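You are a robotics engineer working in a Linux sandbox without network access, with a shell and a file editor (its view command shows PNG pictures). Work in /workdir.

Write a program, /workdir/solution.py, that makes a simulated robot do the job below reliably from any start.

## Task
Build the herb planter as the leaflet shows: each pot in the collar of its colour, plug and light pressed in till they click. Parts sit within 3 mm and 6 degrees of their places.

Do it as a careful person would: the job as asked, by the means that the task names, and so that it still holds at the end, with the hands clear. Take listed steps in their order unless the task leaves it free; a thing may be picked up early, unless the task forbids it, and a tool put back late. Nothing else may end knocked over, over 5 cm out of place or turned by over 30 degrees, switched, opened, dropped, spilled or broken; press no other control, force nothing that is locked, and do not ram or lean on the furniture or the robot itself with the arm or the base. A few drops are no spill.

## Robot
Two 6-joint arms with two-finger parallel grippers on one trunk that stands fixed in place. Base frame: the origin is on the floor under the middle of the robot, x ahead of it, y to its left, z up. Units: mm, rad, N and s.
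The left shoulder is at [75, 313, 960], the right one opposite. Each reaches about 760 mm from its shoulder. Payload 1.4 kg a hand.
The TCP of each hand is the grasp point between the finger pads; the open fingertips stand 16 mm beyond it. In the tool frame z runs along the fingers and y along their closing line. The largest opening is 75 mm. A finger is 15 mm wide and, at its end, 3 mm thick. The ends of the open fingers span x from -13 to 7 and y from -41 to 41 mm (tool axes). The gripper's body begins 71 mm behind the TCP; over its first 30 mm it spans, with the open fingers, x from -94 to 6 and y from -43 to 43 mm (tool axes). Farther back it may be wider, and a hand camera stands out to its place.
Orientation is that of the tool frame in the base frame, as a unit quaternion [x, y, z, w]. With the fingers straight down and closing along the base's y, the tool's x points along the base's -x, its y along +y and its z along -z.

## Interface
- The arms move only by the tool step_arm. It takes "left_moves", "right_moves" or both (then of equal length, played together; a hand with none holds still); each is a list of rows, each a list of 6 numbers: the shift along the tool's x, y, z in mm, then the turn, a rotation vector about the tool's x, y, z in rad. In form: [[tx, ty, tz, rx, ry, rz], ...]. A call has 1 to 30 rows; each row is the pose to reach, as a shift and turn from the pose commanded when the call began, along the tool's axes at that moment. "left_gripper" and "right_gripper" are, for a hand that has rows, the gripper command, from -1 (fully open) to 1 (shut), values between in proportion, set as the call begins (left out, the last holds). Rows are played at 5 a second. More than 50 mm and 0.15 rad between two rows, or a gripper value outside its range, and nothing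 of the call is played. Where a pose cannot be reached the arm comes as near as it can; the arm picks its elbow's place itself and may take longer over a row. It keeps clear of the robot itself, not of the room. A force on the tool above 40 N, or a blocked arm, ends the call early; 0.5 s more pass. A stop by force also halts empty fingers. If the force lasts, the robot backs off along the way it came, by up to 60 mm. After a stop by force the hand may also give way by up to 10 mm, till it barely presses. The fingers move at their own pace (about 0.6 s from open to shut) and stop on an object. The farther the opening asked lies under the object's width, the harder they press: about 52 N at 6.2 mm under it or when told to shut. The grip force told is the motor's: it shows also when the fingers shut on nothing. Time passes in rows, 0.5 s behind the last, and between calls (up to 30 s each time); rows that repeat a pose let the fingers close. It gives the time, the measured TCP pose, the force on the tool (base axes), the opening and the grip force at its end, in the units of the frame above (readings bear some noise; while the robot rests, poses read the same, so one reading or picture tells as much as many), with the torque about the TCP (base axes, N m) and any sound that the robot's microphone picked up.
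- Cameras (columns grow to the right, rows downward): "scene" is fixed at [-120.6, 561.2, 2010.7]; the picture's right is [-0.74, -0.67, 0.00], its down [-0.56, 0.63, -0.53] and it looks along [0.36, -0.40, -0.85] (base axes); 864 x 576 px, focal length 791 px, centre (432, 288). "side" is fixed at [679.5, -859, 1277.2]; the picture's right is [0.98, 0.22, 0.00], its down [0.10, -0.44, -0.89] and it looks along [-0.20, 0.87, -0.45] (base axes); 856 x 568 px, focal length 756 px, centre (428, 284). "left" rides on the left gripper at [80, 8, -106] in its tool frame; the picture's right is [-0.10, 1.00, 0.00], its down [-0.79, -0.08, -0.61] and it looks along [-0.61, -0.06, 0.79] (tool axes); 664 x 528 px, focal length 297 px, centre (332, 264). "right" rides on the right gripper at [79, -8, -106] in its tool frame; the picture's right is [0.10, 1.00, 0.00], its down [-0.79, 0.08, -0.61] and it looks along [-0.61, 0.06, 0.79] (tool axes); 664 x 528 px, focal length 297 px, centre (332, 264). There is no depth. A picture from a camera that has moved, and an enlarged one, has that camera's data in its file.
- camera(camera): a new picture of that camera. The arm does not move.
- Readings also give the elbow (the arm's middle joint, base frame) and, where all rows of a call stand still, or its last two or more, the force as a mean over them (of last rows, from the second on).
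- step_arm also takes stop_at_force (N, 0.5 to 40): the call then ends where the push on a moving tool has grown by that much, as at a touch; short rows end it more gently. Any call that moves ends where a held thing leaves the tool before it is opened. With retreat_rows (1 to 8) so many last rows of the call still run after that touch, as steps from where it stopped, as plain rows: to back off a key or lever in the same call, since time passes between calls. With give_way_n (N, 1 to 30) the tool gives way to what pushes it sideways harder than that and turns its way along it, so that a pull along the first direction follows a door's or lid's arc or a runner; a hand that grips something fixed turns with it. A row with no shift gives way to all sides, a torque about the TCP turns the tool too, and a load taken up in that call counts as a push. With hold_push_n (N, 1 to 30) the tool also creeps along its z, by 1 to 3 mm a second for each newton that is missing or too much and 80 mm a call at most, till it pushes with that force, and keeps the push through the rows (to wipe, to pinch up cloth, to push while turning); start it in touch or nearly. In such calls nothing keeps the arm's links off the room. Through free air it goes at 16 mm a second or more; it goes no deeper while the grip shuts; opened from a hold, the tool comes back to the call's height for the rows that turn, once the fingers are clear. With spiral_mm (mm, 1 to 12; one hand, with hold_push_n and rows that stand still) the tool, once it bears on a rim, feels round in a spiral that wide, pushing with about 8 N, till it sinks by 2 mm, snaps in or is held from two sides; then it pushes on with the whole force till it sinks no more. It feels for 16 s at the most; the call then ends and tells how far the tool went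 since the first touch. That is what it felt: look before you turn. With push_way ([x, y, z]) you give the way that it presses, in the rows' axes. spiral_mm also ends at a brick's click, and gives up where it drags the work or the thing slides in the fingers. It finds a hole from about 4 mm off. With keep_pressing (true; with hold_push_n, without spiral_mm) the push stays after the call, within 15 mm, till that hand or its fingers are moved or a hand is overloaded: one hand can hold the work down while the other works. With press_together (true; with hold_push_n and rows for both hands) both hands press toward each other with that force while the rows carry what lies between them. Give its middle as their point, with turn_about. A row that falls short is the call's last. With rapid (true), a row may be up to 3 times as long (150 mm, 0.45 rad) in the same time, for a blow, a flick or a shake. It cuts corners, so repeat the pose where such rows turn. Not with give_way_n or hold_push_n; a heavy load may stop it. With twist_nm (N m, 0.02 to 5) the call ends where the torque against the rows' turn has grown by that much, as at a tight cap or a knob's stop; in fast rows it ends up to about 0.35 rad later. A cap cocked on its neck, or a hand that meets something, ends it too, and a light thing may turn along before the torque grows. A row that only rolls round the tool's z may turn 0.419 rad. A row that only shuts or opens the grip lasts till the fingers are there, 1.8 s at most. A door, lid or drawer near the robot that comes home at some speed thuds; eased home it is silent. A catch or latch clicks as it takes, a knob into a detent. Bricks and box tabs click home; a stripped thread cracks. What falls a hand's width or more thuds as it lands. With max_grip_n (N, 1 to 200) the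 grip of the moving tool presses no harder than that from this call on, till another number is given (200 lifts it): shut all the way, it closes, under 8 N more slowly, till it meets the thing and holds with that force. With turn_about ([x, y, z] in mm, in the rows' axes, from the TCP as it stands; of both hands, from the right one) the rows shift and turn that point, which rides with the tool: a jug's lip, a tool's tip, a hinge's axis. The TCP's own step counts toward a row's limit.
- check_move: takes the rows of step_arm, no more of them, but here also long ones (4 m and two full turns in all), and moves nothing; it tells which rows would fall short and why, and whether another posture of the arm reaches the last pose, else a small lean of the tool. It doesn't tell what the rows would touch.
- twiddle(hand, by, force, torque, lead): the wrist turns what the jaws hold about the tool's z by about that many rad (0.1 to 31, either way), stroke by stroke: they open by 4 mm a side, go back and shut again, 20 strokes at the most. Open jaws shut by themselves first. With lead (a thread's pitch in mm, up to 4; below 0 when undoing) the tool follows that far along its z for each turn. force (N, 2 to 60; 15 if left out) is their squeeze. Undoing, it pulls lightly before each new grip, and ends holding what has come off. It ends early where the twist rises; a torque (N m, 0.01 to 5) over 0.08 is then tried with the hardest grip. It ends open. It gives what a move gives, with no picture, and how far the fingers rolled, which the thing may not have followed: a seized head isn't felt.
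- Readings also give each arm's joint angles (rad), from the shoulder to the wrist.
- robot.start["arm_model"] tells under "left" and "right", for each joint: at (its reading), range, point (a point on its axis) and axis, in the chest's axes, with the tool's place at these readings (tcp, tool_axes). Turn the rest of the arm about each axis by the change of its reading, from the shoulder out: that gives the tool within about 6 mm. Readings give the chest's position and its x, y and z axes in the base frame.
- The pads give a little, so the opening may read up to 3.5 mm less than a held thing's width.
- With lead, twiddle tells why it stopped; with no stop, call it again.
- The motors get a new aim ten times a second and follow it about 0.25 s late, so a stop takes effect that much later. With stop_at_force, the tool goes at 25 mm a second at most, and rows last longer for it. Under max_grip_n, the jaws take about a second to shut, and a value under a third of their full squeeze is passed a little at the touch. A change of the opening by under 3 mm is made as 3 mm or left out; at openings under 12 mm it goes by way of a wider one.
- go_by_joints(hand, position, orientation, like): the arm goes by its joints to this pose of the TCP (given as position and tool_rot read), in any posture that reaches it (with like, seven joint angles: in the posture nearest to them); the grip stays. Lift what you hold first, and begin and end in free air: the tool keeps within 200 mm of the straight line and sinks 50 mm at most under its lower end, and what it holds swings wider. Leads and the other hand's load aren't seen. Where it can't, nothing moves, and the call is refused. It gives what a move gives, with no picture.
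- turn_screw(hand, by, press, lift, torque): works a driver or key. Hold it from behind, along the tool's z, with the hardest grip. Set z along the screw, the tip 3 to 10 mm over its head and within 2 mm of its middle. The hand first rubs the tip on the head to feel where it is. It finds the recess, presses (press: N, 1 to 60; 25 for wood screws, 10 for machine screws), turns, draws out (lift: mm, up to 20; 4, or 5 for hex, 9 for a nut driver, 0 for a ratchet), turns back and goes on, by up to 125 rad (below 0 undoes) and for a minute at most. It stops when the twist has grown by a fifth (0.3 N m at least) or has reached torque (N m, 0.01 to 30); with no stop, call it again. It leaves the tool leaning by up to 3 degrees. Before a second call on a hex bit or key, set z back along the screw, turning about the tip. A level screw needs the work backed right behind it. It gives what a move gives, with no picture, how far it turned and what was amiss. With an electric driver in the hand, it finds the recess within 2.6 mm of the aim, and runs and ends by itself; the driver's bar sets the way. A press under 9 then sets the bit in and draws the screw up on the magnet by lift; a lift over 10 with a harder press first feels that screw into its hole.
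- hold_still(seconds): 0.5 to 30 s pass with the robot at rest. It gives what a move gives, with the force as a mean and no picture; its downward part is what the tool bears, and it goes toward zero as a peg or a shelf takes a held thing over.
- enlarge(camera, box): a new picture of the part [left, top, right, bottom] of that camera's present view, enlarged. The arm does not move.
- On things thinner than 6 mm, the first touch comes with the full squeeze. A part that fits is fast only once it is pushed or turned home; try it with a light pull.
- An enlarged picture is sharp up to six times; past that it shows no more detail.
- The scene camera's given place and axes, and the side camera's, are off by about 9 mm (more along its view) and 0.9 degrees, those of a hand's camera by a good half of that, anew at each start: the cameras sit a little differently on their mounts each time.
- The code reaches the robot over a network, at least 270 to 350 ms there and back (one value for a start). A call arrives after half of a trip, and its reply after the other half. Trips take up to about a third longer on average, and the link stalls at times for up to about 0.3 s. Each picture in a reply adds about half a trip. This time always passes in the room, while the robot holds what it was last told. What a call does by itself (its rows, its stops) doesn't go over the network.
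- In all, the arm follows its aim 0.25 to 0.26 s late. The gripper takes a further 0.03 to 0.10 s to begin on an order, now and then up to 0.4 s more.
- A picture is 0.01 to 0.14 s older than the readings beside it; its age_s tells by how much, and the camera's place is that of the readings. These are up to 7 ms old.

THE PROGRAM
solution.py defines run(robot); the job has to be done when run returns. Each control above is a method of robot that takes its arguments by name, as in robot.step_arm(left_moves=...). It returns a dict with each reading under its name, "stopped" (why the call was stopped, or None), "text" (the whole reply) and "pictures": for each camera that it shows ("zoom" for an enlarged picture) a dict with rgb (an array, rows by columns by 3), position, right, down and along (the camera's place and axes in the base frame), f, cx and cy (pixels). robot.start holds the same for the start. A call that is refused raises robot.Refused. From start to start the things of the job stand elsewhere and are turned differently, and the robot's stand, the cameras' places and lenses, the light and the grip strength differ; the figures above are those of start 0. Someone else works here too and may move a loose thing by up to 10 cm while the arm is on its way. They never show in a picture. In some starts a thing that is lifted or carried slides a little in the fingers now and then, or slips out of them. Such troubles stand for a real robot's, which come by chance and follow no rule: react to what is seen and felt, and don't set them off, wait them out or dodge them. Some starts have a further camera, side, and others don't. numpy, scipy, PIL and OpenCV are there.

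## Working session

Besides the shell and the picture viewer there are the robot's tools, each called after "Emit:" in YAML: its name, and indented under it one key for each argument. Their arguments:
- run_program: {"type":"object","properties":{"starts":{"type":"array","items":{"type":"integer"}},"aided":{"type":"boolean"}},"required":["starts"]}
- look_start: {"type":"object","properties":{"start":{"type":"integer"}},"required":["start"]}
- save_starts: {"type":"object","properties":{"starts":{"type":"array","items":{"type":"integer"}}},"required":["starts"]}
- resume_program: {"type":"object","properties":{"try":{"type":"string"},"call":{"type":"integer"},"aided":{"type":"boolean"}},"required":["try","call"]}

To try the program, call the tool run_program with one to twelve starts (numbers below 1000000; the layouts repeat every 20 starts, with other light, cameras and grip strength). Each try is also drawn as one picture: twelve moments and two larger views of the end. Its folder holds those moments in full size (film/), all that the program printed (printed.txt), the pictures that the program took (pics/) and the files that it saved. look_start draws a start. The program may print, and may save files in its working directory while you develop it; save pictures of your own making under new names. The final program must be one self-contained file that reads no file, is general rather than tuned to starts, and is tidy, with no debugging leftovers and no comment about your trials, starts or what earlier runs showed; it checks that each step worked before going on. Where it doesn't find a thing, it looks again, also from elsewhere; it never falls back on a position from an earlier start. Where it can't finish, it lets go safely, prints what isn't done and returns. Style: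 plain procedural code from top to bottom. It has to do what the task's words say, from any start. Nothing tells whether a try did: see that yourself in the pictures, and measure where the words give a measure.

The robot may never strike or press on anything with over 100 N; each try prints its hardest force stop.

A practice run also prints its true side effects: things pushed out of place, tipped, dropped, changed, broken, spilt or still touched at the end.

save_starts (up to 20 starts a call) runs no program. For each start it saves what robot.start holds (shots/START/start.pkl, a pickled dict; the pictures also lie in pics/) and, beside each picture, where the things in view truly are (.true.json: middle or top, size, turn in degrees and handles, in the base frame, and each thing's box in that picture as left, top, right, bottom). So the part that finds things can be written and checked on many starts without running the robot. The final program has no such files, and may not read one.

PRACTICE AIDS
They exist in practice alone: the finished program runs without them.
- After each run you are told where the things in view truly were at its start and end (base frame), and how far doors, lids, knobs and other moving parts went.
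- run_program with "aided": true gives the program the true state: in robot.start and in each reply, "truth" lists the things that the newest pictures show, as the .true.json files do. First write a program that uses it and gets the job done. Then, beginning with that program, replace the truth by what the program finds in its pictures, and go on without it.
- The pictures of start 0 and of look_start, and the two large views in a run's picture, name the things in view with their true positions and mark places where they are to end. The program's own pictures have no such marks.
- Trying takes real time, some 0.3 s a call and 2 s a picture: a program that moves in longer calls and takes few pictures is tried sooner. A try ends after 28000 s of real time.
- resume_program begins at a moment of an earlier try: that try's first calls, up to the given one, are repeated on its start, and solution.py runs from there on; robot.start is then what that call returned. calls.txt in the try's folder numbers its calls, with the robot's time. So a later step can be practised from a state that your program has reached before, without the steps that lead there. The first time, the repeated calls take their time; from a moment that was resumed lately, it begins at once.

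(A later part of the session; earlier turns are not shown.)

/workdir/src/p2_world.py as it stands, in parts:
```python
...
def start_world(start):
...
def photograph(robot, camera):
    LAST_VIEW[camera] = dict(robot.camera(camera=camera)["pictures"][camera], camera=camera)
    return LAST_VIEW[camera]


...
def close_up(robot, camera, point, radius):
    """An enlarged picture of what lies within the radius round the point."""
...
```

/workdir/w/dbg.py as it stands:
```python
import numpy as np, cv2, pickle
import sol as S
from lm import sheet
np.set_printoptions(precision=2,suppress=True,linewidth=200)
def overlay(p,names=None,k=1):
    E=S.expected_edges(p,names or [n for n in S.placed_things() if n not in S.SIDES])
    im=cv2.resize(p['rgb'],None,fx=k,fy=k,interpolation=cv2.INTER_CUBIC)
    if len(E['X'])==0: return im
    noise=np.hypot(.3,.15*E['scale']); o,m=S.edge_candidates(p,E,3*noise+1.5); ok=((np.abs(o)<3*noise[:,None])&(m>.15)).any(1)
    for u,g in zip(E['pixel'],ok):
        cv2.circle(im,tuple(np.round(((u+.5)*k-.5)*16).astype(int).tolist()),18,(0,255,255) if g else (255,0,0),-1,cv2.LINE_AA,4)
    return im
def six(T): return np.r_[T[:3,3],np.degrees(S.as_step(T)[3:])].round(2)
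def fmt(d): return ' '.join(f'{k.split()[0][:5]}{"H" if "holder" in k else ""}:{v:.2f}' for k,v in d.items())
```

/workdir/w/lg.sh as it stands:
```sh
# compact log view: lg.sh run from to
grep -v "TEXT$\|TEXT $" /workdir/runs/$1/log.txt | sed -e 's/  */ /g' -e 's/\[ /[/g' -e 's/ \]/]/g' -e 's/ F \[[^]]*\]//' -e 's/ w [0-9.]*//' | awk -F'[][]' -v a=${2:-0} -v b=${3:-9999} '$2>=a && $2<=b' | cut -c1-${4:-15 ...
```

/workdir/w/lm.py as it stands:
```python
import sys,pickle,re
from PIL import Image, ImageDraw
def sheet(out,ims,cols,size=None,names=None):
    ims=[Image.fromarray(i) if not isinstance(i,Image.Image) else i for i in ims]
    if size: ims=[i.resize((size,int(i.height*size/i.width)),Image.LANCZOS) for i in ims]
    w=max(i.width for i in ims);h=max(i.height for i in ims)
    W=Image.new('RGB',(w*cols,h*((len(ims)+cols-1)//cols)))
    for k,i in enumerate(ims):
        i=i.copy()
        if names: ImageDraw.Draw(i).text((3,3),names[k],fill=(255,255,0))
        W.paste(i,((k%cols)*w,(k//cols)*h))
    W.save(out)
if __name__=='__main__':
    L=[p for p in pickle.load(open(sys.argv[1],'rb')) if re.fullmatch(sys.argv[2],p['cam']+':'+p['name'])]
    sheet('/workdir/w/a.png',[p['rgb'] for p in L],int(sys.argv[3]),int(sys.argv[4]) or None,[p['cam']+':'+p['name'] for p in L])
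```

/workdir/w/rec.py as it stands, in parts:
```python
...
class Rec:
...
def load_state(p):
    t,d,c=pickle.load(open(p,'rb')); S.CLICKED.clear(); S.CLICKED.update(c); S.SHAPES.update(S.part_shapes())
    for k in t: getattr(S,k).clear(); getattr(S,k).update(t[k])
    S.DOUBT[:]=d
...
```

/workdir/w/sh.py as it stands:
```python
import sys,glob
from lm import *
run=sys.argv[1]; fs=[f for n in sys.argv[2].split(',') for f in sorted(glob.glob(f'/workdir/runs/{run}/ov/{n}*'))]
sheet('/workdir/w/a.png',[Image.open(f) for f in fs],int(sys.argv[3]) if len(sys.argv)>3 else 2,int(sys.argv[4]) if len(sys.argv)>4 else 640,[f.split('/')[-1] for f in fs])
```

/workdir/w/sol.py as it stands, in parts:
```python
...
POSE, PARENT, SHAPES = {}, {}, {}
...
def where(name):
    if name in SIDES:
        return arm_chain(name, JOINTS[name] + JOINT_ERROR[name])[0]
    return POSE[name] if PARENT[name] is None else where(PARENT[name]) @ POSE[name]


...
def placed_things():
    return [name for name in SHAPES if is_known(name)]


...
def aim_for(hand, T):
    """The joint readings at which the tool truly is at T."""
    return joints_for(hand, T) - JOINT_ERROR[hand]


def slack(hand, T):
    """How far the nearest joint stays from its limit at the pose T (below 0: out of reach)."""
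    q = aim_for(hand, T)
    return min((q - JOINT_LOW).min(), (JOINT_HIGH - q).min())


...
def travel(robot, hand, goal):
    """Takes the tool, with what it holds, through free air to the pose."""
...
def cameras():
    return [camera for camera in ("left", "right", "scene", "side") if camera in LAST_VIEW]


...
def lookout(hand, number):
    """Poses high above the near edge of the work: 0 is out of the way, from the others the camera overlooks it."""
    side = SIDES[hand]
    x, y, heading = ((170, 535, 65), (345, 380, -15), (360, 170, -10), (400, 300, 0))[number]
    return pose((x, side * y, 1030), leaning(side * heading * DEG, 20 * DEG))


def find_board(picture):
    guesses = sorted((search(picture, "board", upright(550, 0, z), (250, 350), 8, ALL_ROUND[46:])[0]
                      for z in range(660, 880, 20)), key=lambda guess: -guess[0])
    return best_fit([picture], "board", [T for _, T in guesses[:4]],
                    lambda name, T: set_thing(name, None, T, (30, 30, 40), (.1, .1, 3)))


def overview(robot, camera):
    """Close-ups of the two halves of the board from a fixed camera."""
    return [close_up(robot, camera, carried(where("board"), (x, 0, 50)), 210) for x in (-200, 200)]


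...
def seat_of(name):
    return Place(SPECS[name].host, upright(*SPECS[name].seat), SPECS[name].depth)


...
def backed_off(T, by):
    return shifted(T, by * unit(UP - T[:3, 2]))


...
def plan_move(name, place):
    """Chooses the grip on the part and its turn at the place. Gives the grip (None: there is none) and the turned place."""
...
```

```bash
cd /workdir; for s in 2 3 4; do echo == $s; sh w/lg.sh 027_start$s 0 17 130 | grep -v "fit sc [a-z]*:0.[0-9]* *$" | tail -22; done
```

```text
== 2
[5] fit scsc parsl:0.82 
[5] FIND parsley pot True [504.6 281.4 766.7 -0.1 0.1 -89.5]
[5] fit scsc chive:0.77 
[5] FIND chive pot True [429.2 -316.6 766.7 -0.1 0.1 -89.5]
[5] fit scsc thyme:0.74 
[5] FIND thyme pot True [419.5 280.8 766.8 -0. 0. -89.5]
[5] fit scsc basil:0.77 
[5] FIND basil pot True [430. -402.2 766.5 -0.1 -0. -89.5]
[6] travel l miss [-2.2 2.9 -1.8] 
[7] fit le left:0.83 dL [0. -0. -0.]
[8] travel r miss [-2.8 -0.9 -1.4] 
[9] fit ri right:0.90 dR [0. 0. 0.]
[10] travel l miss [-1.9 2.5 -1.5] 
[11] travel r miss [-1.4 -0.8 -1.] 
[16] fit le troug:0.68 dL [0.8 -1.3 -1.6]
[16] fit ri troug:0.50 dR [-0. -0.8 0.2]
[16] fit si troug:0.72 
[16] STOCK done: []
[16] PLAN deck left head 68 lean 45 spin 0 to trough t 36
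[17] grip l (69.8,) 69.9 0.0
[17] PRINT Trouble: the left arm has no free way
[17] STATE 17
== 3
[6] travel l miss [-1.1 1. 0.8] 
[7] fit le left:0.90 dL [0. 0. 0.]
[8] travel r miss [-1. -2. -0.5] 
[9] fit ri right:0.92 dR [-0. -0. 0.]
[10] travel l miss [-1. 0.7 0.8] 
[11] travel r miss [-0.5 -1.2 -0.2] 
[16] fit le troug:0.14 dL [1.7 1.8 1.5]
[16] fit ri troug:0.23 dR [-1.6 -1.3 -0.7]
[16] fit si troug:0.20 
[16] fit scsclerisi parsl:0.67 dL [-0. 0. 0.] dR [-0.1 0. -0.]
[16] fit scsclerisi parsl:0.08 dL [-0. 0. -0.] dR [0. -0. 0.]
[16] fit scsclerisi parsl:0.06 dL [-0. -0. -0.] dR [0. -0. 0.]
[16] fit scsclerisi parsl:0.09 dL [-0. 0. -0.] dR [-0. -0. -0.]
[16] fit scsclerisi parsl:0.04 dL [-0. -0. -0.] dR [0. 0. 0.]
[16] fit scsclerisi parsl:0.05 dL [0. 0. 0.] dR [-0. -0. -0.]
[16] FIND parsley pot True [512.8 283. 759.5 -0.3 -0.1 -89.8]
[16] STOCK done: []
[16] PLAN deck none
[16] PLAN deck left head 89 lean 10 spin 0 to board t 43
[17] grip l (69.8,) 70.0 0.1
[17] PRINT Trouble: the left arm has no free way
[17] STATE 17
== 4
[5] fit scsc parsl:0.82 
[5] FIND parsley pot True [519.1 282.5 761.7 0.1 -0.2 -89.]
[5] fit scsc chive:0.84 
[5] FIND chive pot True [449.2 -315.5 761.9 0.1 -0.2 -89.]
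[5] fit scsc thyme:0.77 
[5] FIND thyme pot True [433.2 281.6 761.7 0. -0. -89.]
[5] fit scsc basil:0.83 
[5] FIND basil pot True [450.6 -400.5 761.8 0.2 -0.1 -89.]
[6] travel l miss [-2.4 1.3 -0.3] 
[7] fit le left:0.88 dL [-0. 0. -0.]
[8] travel r miss [-1.1 -0.5 -1.5] 
[9] fit ri right:0.85 dR [0. 0. 0.]
[10] travel l miss [-2.3 0.8 -0.3] 
[11] travel r miss [-1.1 -0.5 -1.5] 
[16] fit le troug:0.87 dL [-0.9 0.7 0.8]
[16] fit ri troug:0.43 dR [-4.1 -3.2 -3.3]
[16] fit si troug:0.72 
[16] STOCK done: []
[16] PLAN deck left head 67 lean 45 spin 0 to trough t 38
[17] grip l (69.8,) 69.9 0.1
[17] PRINT Trouble: the left arm has no free way
[17] STATE 17
```

```bash
cd /workdir; grep "PLAN\|PRINT\|FIND\|STOCK\|PRESS\|TEXT" runs/027_start0/log.txt | cut -c1-120
```

```text
[5] FIND trough True [610.1 -58.  771.9  -0.   -0.2 -89.4]
[5] FIND deck True [575.  186.9 785.7   0.   -1.    1. ]
[5] FIND light False 
[5] FIND gauge True [606.9 294.  775.    0.5   1.3 -89.1]
[5] FIND plug True [ 537.4 -310.   772.8   -0.    -0.   -89.1]
[5] FIND parsley pot True [533.  291.5 772.7   0.3  -0.1 -89.1]
[5] FIND chive pot True [ 461.7 -305.8  772.7    0.2   -0.1  -89.1]
[5] FIND thyme pot True [446.8 290.5 772.6   0.   -0.  -89.1]
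[5] FIND basil pot True [ 463.  -390.9  772.2    0.3   -0.2  -89.1]
[16] FIND light False 
[23] FIND light False 
[30] FIND light False 
[37] FIND light False 
[37] PRINT Trouble: not found: light
[44] FIND light False 
[51] FIND light True [ 642.3 -362.8  766.9    1.8   -1.9  -89.9]
[51] STOCK done: []
[51] PLAN deck left head 60 lean 45 spin 0 to trough t 118
[122] STOCK done: ['deck']
[122] PLAN parsley pot left head 8 lean 60 spin -45 to deck t 312
[189] STOCK done: ['deck', 'parsl']
[189] PLAN chive pot right head -0 lean 35 spin 53 to deck t 486
[249] STOCK done: ['deck', 'parsl', 'chive']
[249] PLAN thyme pot left head 30 lean 45 spin -60 to deck t 631
[309] STOCK done: ['deck', 'parsl', 'chive', 'thyme']
[309] PLAN basil pot right head 22 lean 50 spin 38 to deck t 778
[366] STOCK done: ['deck', 'parsl', 'chive', 'thyme', 'basil']
[366] PLAN gauge none
[366] PLAN gauge left head 1 lean 35 spin -38 to board t 947
[423] STOCK done: ['deck', 'parsl', 'chive', 'thyme', 'basil']
[423] PLAN gauge right head 38 lean 30 spin -60 to deck t 1107
[495] STOCK done: ['deck', 'parsl', 'chive', 'thyme', 'basil', 'gauge']
[495] PLAN plug right head -1 lean 30 spin 0 to deck t 1349
[583]   TEXT heard: snap
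[583] PRESSED {'plug'}
[597] STOCK done: ['deck', 'parsl', 'chive', 'thyme', 'basil', 'gauge', 'plug']
[597] PLAN light right head 0 lean 62 spin 0 to trough t 1726
[688]   TEXT heard: snap
[688] PRESSED {'light', 'plug'}
[702] STOCK done: ['deck', 'parsl', 'chive', 'thyme', 'basil', 'gauge', 'plug', 'light']
[702] PRINT The planter is built.
```

```bash
cd /workdir/w; cat > d1.py <<'E'
from rec import *
from sol import *
load_state('/workdir/runs/027_start2/state17.pkl')
for n in placed_things(): print(n,PARENT[n],six(where(n)).round(1))
g,p=plan_move('deck',seat_of('deck')); h=g.hand
goal=backed_off(where('deck')@g.pose,70); print(slack(h,goal),aim_for(h,goal),slack(h,where('deck')@g.pose),aim_for(h,where('deck')@g.pose))
E
python d1.py; sh lg.sh 027_start3 0 5 130 | grep FIND; python sh.py 027_start3 016_0left,016_0right,016_0side,016_0scene 2 640
```

```text
board None [552.8 -72.2 760.9   0.    0.  -89.9]
trough board [582.8 -70.5 761.8  -0.1  -0.1 -90. ]
deck board [552.2 174.9 772.9   0.   -0.2   0.2]
plug board [ 508.1 -322.1  760.6   -0.     0.   -89.9]
gauge board [586.  281.1 762.6  -0.1   0.8 -89.9]
gauge holder gauge [586.  281.2 760.6  -0.1   0.8 -89.9]
light board [ 639.4 -361.8  762.1    1.6   -2.   -90. ]
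light holder light [ 639.4 -361.8  762.1    1.6   -2.   -90. ]
parsley pot board [511.8 280.  761.1  -0.2  -0.  -89.9]
chive pot board [ 432.8 -317.1  761.1   -0.1    0.   -89.9]
thyme pot board [426.7 280.1 761.    0.    0.  -89.9]
basil pot board [ 433.  -402.5  761.1   -0.1   -0.1  -89.9]
-0.24677526236957453 [-0.49  1.22  0.47  1.54  0.8  -1.71] 0.08469314978083453 [-0.43  1.18  0.8   1.19  0.8  -1.64]
[5] FIND trough True [581.3 -5.4 748. -0. -0.1 -89.7]
[5] FIND deck True [550.6 189.2 760.1 -0. -0. 0.2]
[5] FIND light True [638.7 -348. 749.6 1.1 -2. -89.7]
[5] FIND gauge True [584.8 291.3 749.6 -0.4 -0.1 -89.7]
[5] FIND plug True [508. -306.3 747.6 -0. -0. -89.7]
[5] FIND parsley pot False 
[5] FIND chive pot True [432.8 -301.1 747.9 -0.2 0.1 -89.7]
[5] FIND thyme pot True [425.2 295.1 747.8 0. -0.2 -89.7]
[5] FIND basil pot True [433.4 -386.5 748. -0.3 0. -89.7]
```

View /workdir/w/a.png

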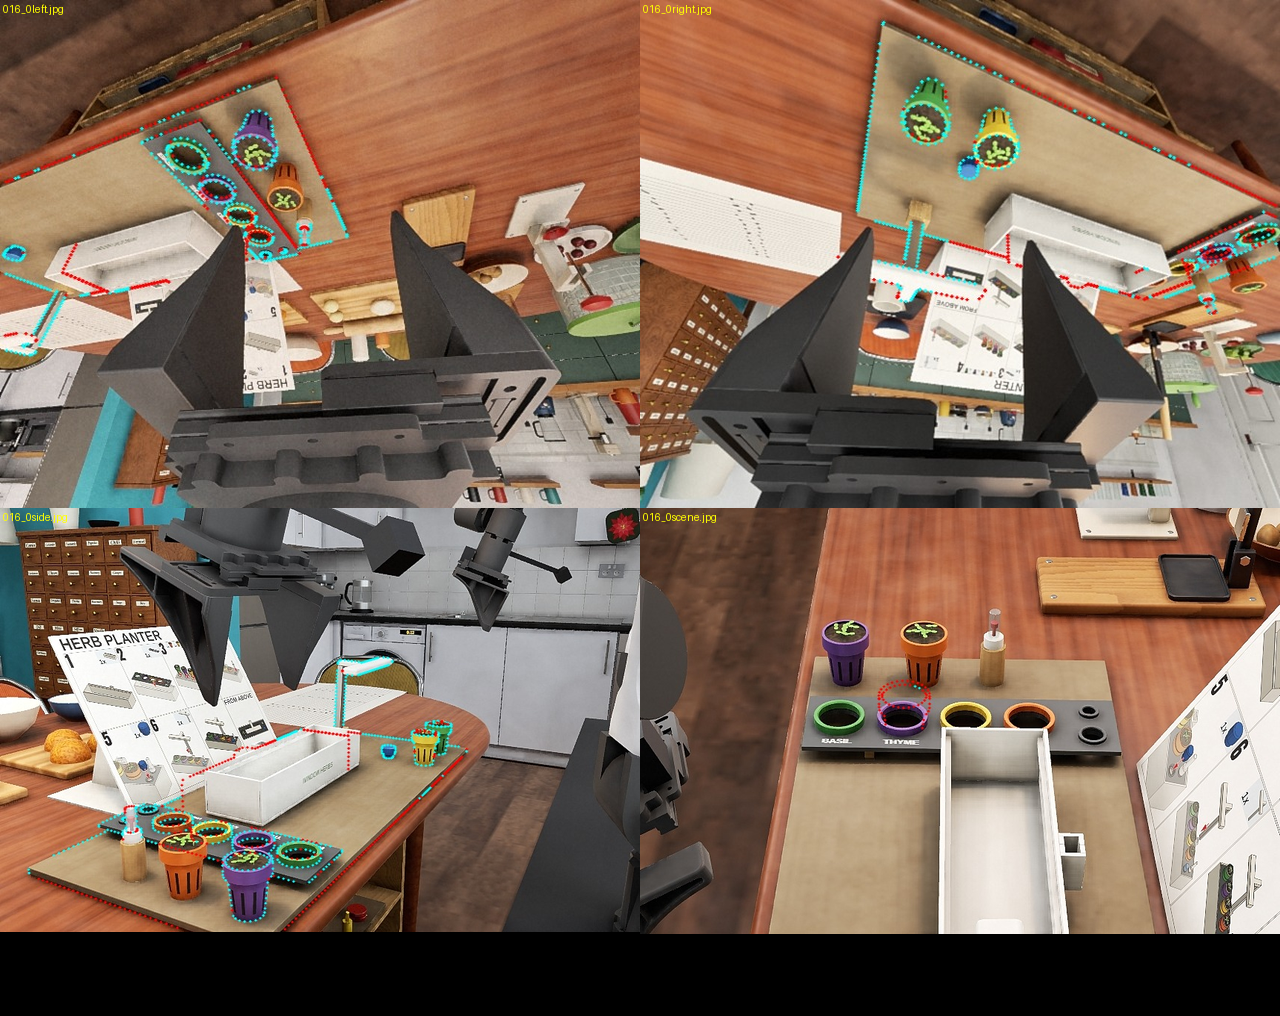

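```bash
cd /workdir; cat > solution.py <<'E'
import sys; sys.path.insert(0,'/workdir/w')
from rec import *
def run(robot):
    robot=Rec(robot); S.start_world(robot.start)
    for h in S.SIDES: S.travel(robot,h,S.lookout(h,0))
    assert any(S.find_board(S.photograph(robot,c)) for c in S.cameras()[2:]*2)
    S.overview(robot,'scene')
    for h in S.SIDES:
        S.travel(robot,h,S.lookout(h,1)); S.close_up(robot,h,S.where(h)[:3,3],48)
    for number in (1,2,0):
        for h in S.SIDES: S.travel(robot,h,S.lookout(h,number))
        S.overview(robot,'scene'); [S.photograph(robot,c) for c in S.cameras() if c!='scene']
E
```

```text
(no output)
```

Emit:
run_program:
  starts: [0,3,25,26,27,28,29,30,31,33,34,35]

```text
start 0: the program ran to its end; ended at 52 s after 30 calls; force stops 0; side effects: none; picture: runs/028_start0/film.png
truly, at the start (base frame, mm): pot deck middle [550.0, 175.0, 780.0], turned 0.0 degrees; basil net pot middle [430.0, -400.0, 791.0], turned -90.0 degrees; thyme net pot middle [425.0, 280.0, 791.0], turned -90.0 degrees; chive net pot middle [430.0, -315.0, 791.0], turned -90.0 degrees; parsley net pot middle [510.0, 280.0, 791.0], turned -90.0 degrees; water gauge middle [585.0, 280.0, 806.0], turned -90.0 degrees; filler plug middle [505.0, -320.0, 772.0], turned -90.0 degrees; planter light middle [597.0, -360.0, 851.0], turned -90.0 degrees
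truly, at the end (base frame, mm): pot deck middle [550.0, 175.0, 780.0], turned 0.0 degrees; basil net pot middle [430.0, -400.0, 791.0], turned -90.0 degrees; thyme net pot middle [425.0, 280.0, 791.0], turned -90.0 degrees; chive net pot middle [430.0, -315.0, 791.0], turned -90.0 degrees; parsley net pot middle [510.0, 280.0, 791.0], turned -90.0 degrees; water gauge middle [585.0, 280.0, 806.0], turned -90.0 degrees; filler plug middle [505.0, -320.0, 772.0], turned -90.0 degrees; planter light middle [597.0, -360.0, 851.0], turned -90.0 degrees

start 3: the program ran to its end; ended at 52 s after 30 calls; force stops 0; side effects: none; picture: runs/028_start3/film.png
truly, at the start (base frame, mm): pot deck middle [550.0, 175.0, 780.0], turned 0.0 degrees; basil net pot middle [430.0, -400.0, 791.0], turned -90.0 degrees; thyme net pot middle [425.0, 280.0, 791.0], turned -90.0 degrees; chive net pot middle [430.0, -315.0, 791.0], turned -90.0 degrees; parsley net pot middle [510.0, 280.0, 791.0], turned -90.0 degrees; water gauge middle [585.0, 280.0, 806.0], turned -90.0 degrees; filler plug middle [505.0, -320.0, 772.0], turned -90.0 degrees; planter light middle [597.0, -360.0, 851.0], turned -90.0 degrees; planter board middle [550.0, -70.0, 778.0], turned -90.0 degrees
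truly, at the end (base frame, mm): pot deck middle [550.0, 175.0, 780.0], turned 0.0 degrees; basil net pot middle [430.0, -400.0, 791.0], turned -90.0 degrees; thyme net pot middle [425.0, 280.0, 791.0], turned -90.0 degrees; chive net pot middle [430.0, -315.0, 791.0], turned -90.0 degrees; parsley net pot middle [510.0, 280.0, 791.0], turned -90.0 degrees; water gauge middle [585.0, 280.0, 806.0], turned -90.0 degrees; filler plug middle [505.0, -320.0, 772.0], turned -90.0 degrees; planter light middle [597.0, -360.0, 851.0], turned -90.0 degrees

start 25: the program ran to its end; ended at 53 s after 30 calls; force stops 0; side effects: none; picture: runs/028_start25/film.png
truly, at the start (base frame, mm): pot deck middle [550.0, 175.0, 780.0], turned 0.0 degrees; basil net pot middle [430.0, -400.0, 791.0], turned -90.0 degrees; thyme net pot middle [425.0, 280.0, 791.0], turned -90.0 degrees; chive net pot middle [430.0, -315.0, 791.0], turned -90.0 degrees; parsley net pot middle [510.0, 280.0, 791.0], turned -90.0 degrees; water gauge middle [585.0, 280.0, 806.0], turned -90.0 degrees; filler plug middle [505.0, -320.0, 772.0], turned -90.0 degrees; planter light middle [597.0, -360.0, 851.0], turned -90.0 degrees; planter board middle [550.0, -70.0, 778.0], turned -90.0 degrees; herb trough middle [590.0, -70.0, 796.0], turned -90.0 degrees
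truly, at the end (base frame, mm): pot deck middle [550.0, 175.0, 780.0], turned 0.0 degrees; basil net pot middle [430.0, -400.0, 791.0], turned -90.0 degrees; thyme net pot middle [425.0, 280.0, 791.0], turned -90.0 degrees; chive net pot middle [430.0, -315.0, 791.0], turned -90.0 degrees; parsley net pot middle [510.0, 280.0, 791.0], turned -90.0 degrees; water gauge middle [585.0, 280.0, 806.0], turned -90.0 degrees; filler plug middle [505.0, -320.0, 772.0], turned -90.0 degrees; planter light middle [597.0, -360.0, 851.0], turned -90.0 degrees

start 26: the program ran to its end; ended at 51 s after 30 calls; force stops 0; side effects: none; picture: runs/028_start26/film.png
truly, at the start (base frame, mm): pot deck middle [550.0, 175.0, 780.0], turned 0.0 degrees; basil net pot middle [430.0, -400.0, 791.0], turned -90.0 degrees; thyme net pot middle [425.0, 280.0, 791.0], turned -90.0 degrees; chive net pot middle [430.0, -315.0, 791.0], turned -90.0 degrees; parsley net pot middle [510.0, 280.0, 791.0], turned -90.0 degrees; water gauge middle [585.0, 280.0, 806.0], turned -90.0 degrees; filler plug middle [505.0, -320.0, 772.0], turned -90.0 degrees; planter light middle [597.0, -360.0, 851.0], turned -90.0 degrees
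truly, at the end (base frame, mm): pot deck middle [550.0, 175.0, 780.0], turned 0.0 degrees; basil net pot middle [430.0, -400.0, 791.0], turned -90.0 degrees; thyme net pot middle [425.0, 280.0, 791.0], turned -90.0 degrees; chive net pot middle [430.0, -315.0, 791.0], turned -90.0 degrees; parsley net pot middle [510.0, 280.0, 791.0], turned -90.0 degrees; water gauge middle [585.0, 280.0, 806.0], turned -90.0 degrees; filler plug middle [505.0, -320.0, 772.0], turned -90.0 degrees; planter light middle [597.0, -360.0, 851.0], turned -90.0 degrees

start 27: the program ran to its end; ended at 54 s after 30 calls; force stops 0; side effects: none; picture: runs/028_start27/film.png
truly, at the start (base frame, mm): pot deck middle [550.0, 175.0, 780.0], turned 0.0 degrees; basil net pot middle [430.0, -400.0, 791.0], turned -90.0 degrees; thyme net pot middle [425.0, 280.0, 791.0], turned -90.0 degrees; chive net pot middle [430.0, -315.0, 791.0], turned -90.0 degrees; parsley net pot middle [510.0, 280.0, 791.0], turned -90.0 degrees; water gauge middle [585.0, 280.0, 806.0], turned -90.0 degrees; filler plug middle [505.0, -320.0, 772.0], turned -90.0 degrees; planter light middle [597.0, -360.0, 851.0], turned -90.0 degrees
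truly, at the end (base frame, mm): pot deck middle [550.0, 175.0, 780.0], turned 0.0 degrees; basil net pot middle [430.0, -400.0, 791.0], turned -90.0 degrees; thyme net pot middle [425.0, 280.0, 791.0], turned -90.0 degrees; chive net pot middle [430.0, -315.0, 791.0], turned -90.0 degrees; parsley net pot middle [510.0, 280.0, 791.0], turned -90.0 degrees; water gauge middle [585.0, 280.0, 806.0], turned -90.0 degrees; filler plug middle [505.0, -320.0, 772.0], turned -90.0 degrees; planter light middle [597.0, -360.0, 851.0], turned -90.0 degrees

start 28: the program ran to its end; ended at 53 s after 30 calls; force stops 0; side effects: none; picture: runs/028_start28/film.png
truly, at the start (base frame, mm): pot deck middle [550.0, 175.0, 780.0], turned 0.0 degrees; basil net pot middle [430.0, -400.0, 791.0], turned -90.0 degrees; thyme net pot middle [425.0, 280.0, 791.0], turned -90.0 degrees; chive net pot middle [430.0, -315.0, 791.0], turned -90.0 degrees; parsley net pot middle [510.0, 280.0, 791.0], turned -90.0 degrees; water gauge middle [585.0, 280.0, 806.0], turned -90.0 degrees; filler plug middle [505.0, -320.0, 772.0], turned -90.0 degrees; planter light middle [597.0, -360.0, 851.0], turned -90.0 degrees
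truly, at the end (base frame, mm): pot deck middle [550.0, 175.0, 780.0], turned 0.0 degrees; basil net pot middle [430.0, -400.0, 791.0], turned -90.0 degrees; thyme net pot middle [425.0, 280.0, 791.0], turned -90.0 degrees; chive net pot middle [430.0, -315.0, 791.0], turned -90.0 degrees; parsley net pot middle [510.0, 280.0, 791.0], turned -90.0 degrees; water gauge middle [585.0, 280.0, 806.0], turned -90.0 degrees; filler plug middle [505.0, -320.0, 772.0], turned -90.0 degrees; planter light middle [597.0, -360.0, 851.0], turned -90.0 degrees

start 29: the program ran to its end; ended at 53 s after 30 calls; force stops 0; side effects: none; picture: runs/028_start29/film.png
truly, at the start (base frame, mm): pot deck middle [550.0, 175.0, 780.0], turned 0.0 degrees; basil net pot middle [430.0, -400.0, 791.0], turned -90.0 degrees; thyme net pot middle [425.0, 280.0, 791.0], turned -90.0 degrees; chive net pot middle [430.0, -315.0, 791.0], turned -90.0 degrees; parsley net pot middle [510.0, 280.0, 791.0], turned -90.0 degrees; water gauge middle [585.0, 280.0, 806.0], turned -90.0 degrees; filler plug middle [505.0, -320.0, 772.0], turned -90.0 degrees; planter light middle [597.0, -360.0, 851.0], turned -90.0 degrees
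truly, at the end (base frame, mm): pot deck middle [550.0, 175.0, 780.0], turned 0.0 degrees; basil net pot middle [430.0, -400.0, 791.0], turned -90.0 degrees; thyme net pot middle [425.0, 280.0, 791.0], turned -90.0 degrees; chive net pot middle [430.0, -315.0, 791.0], turned -90.0 degrees; parsley net pot middle [510.0, 280.0, 791.0], turned -90.0 degrees; water gauge middle [585.0, 280.0, 806.0], turned -90.0 degrees; filler plug middle [505.0, -320.0, 772.0], turned -90.0 degrees; planter light middle [597.0, -360.0, 851.0], turned -90.0 degrees

start 30: the program ran to its end; ended at 54 s after 30 calls; force stops 0; side effects: none; picture: runs/028_start30/film.png
truly, at the start (base frame, mm): pot deck middle [550.0, 175.0, 780.0], turned 0.0 degrees; basil net pot middle [430.0, -400.0, 791.0], turned -90.0 degrees; thyme net pot middle [425.0, 280.0, 791.0], turned -90.0 degrees; chive net pot middle [430.0, -315.0, 791.0], turned -90.0 degrees; parsley net pot middle [510.0, 280.0, 791.0], turned -90.0 degrees; water gauge middle [585.0, 280.0, 806.0], turned -90.0 degrees; filler plug middle [505.0, -320.0, 772.0], turned -90.0 degrees; planter light middle [597.0, -360.0, 851.0], turned -90.0 degrees; planter board middle [550.0, -70.0, 778.0], turned -90.0 degrees; herb trough middle [590.0, -70.0, 796.0], turned -90.0 degrees
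truly, at the end (base frame, mm): pot deck middle [550.0, 175.0, 780.0], turned 0.0 degrees; basil net pot middle [430.0, -400.0, 791.0], turned -90.0 degrees; thyme net pot middle [425.0, 280.0, 791.0], turned -90.0 degrees; chive net pot middle [430.0, -315.0, 791.0], turned -90.0 degrees; parsley net pot middle [510.0, 280.0, 791.0], turned -90.0 degrees; water gauge middle [585.0, 280.0, 806.0], turned -90.0 degrees; filler plug middle [505.0, -320.0, 772.0], turned -90.0 degrees; planter light middle [597.0, -360.0, 851.0], turned -90.0 degrees

start 31: the program ran to its end; ended at 52 s after 30 calls; force stops 0; side effects: none; picture: runs/028_start31/film.png
truly, at the start (base frame, mm): pot deck middle [550.0, 175.0, 780.0], turned 0.0 degrees; basil net pot middle [430.0, -400.0, 791.0], turned -90.0 degrees; thyme net pot middle [425.0, 280.0, 791.0], turned -90.0 degrees; chive net pot middle [430.0, -315.0, 791.0], turned -90.0 degrees; parsley net pot middle [510.0, 280.0, 791.0], turned -90.0 degrees; water gauge middle [585.0, 280.0, 806.0], turned -90.0 degrees; filler plug middle [505.0, -320.0, 772.0], turned -90.0 degrees; planter light middle [597.0, -360.0, 851.0], turned -90.0 degrees
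truly, at the end (base frame, mm): pot deck middle [550.0, 175.0, 780.0], turned 0.0 degrees; basil net pot middle [430.0, -400.0, 791.0], turned -90.0 degrees; thyme net pot middle [425.0, 280.0, 791.0], turned -90.0 degrees; chive net pot middle [430.0, -315.0, 791.0], turned -90.0 degrees; parsley net pot middle [510.0, 280.0, 791.0], turned -90.0 degrees; water gauge middle [585.0, 280.0, 806.0], turned -90.0 degrees; filler plug middle [505.0, -320.0, 772.0], turned -90.0 degrees; planter light middle [597.0, -360.0, 851.0], turned -90.0 degrees

start 33: the program ran to its end; ended at 51 s after 30 calls; force stops 0; side effects: none; picture: runs/028_start33/film.png
truly, at the start (base frame, mm): pot deck middle [550.0, 175.0, 780.0], turned 0.0 degrees; basil net pot middle [430.0, -400.0, 791.0], turned -90.0 degrees; thyme net pot middle [425.0, 280.0, 791.0], turned -90.0 degrees; chive net pot middle [430.0, -315.0, 791.0], turned -90.0 degrees; parsley net pot middle [510.0, 280.0, 791.0], turned -90.0 degrees; water gauge middle [585.0, 280.0, 806.0], turned -90.0 degrees; filler plug middle [505.0, -320.0, 772.0], turned -90.0 degrees; planter light middle [597.0, -360.0, 851.0], turned -90.0 degrees
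truly, at the end (base frame, mm): pot deck middle [550.0, 175.0, 780.0], turned 0.0 degrees; basil net pot middle [430.0, -400.0, 791.0], turned -90.0 degrees; thyme net pot middle [425.0, 280.0, 791.0], turned -90.0 degrees; chive net pot middle [430.0, -315.0, 791.0], turned -90.0 degrees; parsley net pot middle [510.0, 280.0, 791.0], turned -90.0 degrees; water gauge middle [585.0, 280.0, 806.0], turned -90.0 degrees; filler plug middle [505.0, -320.0, 772.0], turned -90.0 degrees; planter light middle [597.0, -360.0, 851.0], turned -90.0 degrees

start 34: the program ran to its end; ended at 54 s after 30 calls; force stops 0; side effects: none; picture: runs/028_start34/film.png
truly, at the start (base frame, mm): pot deck middle [550.0, 175.0, 780.0], turned 0.0 degrees; basil net pot middle [430.0, -400.0, 791.0], turned -90.0 degrees; thyme net pot middle [425.0, 280.0, 791.0], turned -90.0 degrees; chive net pot middle [430.0, -315.0, 791.0], turned -90.0 degrees; parsley net pot middle [510.0, 280.0, 791.0], turned -90.0 degrees; water gauge middle [585.0, 280.0, 806.0], turned -90.0 degrees; filler plug middle [505.0, -320.0, 772.0], turned -90.0 degrees; planter light middle [597.0, -360.0, 851.0], turned -90.0 degrees; planter board middle [550.0, -70.0, 778.0], turned -90.0 degrees; herb trough middle [590.0, -70.0, 796.0], turned -90.0 degrees
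truly, at the end (base frame, mm): pot deck middle [550.0, 175.0, 780.0], turned 0.0 degrees; basil net pot middle [430.0, -400.0, 791.0], turned -90.0 degrees; thyme net pot middle [425.0, 280.0, 791.0], turned -90.0 degrees; chive net pot middle [430.0, -315.0, 791.0], turned -90.0 degrees; parsley net pot middle [510.0, 280.0, 791.0], turned -90.0 degrees; water gauge middle [585.0, 280.0, 806.0], turned -90.0 degrees; filler plug middle [505.0, -320.0, 772.0], turned -90.0 degrees; planter light middle [597.0, -360.0, 851.0], turned -90.0 degrees

start 35: the program ran to its end; ended at 54 s after 30 calls; force stops 0; side effects: none; picture: runs/028_start35/film.png
truly, at the start (base frame, mm): pot deck middle [550.0, 175.0, 780.0], turned 0.0 degrees; basil net pot middle [430.0, -400.0, 791.0], turned -90.0 degrees; thyme net pot middle [425.0, 280.0, 791.0], turned -90.0 degrees; chive net pot middle [430.0, -315.0, 791.0], turned -90.0 degrees; parsley net pot middle [510.0, 280.0, 791.0], turned -90.0 degrees; water gauge middle [585.0, 280.0, 806.0], turned -90.0 degrees; filler plug middle [505.0, -320.0, 772.0], turned -90.0 degrees; planter light middle [597.0, -360.0, 851.0], turned -90.0 degrees; planter board middle [550.0, -70.0, 778.0], turned -90.0 degrees
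truly, at the end (base frame, mm): pot deck middle [550.0, 175.0, 780.0], turned 0.0 degrees; basil net pot middle [430.0, -400.0, 791.0], turned -90.0 degrees; thyme net pot middle [425.0, 280.0, 791.0], turned -90.0 degrees; chive net pot middle [430.0, -315.0, 791.0], turned -90.0 degrees; parsley net pot middle [510.0, 280.0, 791.0], turned -90.0 degrees; water gauge middle [585.0, 280.0, 806.0], turned -90.0 degrees; filler plug middle [505.0, -320.0, 772.0], turned -90.0 degrees; planter light middle [597.0, -360.0, 851.0], turned -90.0 degrees
```

```bash
cd /workdir; du -sh runs; df -h . | tail -1
```

```text
6.1G	runs
/dev/vda        252G  7.7G   74G  10% /
```

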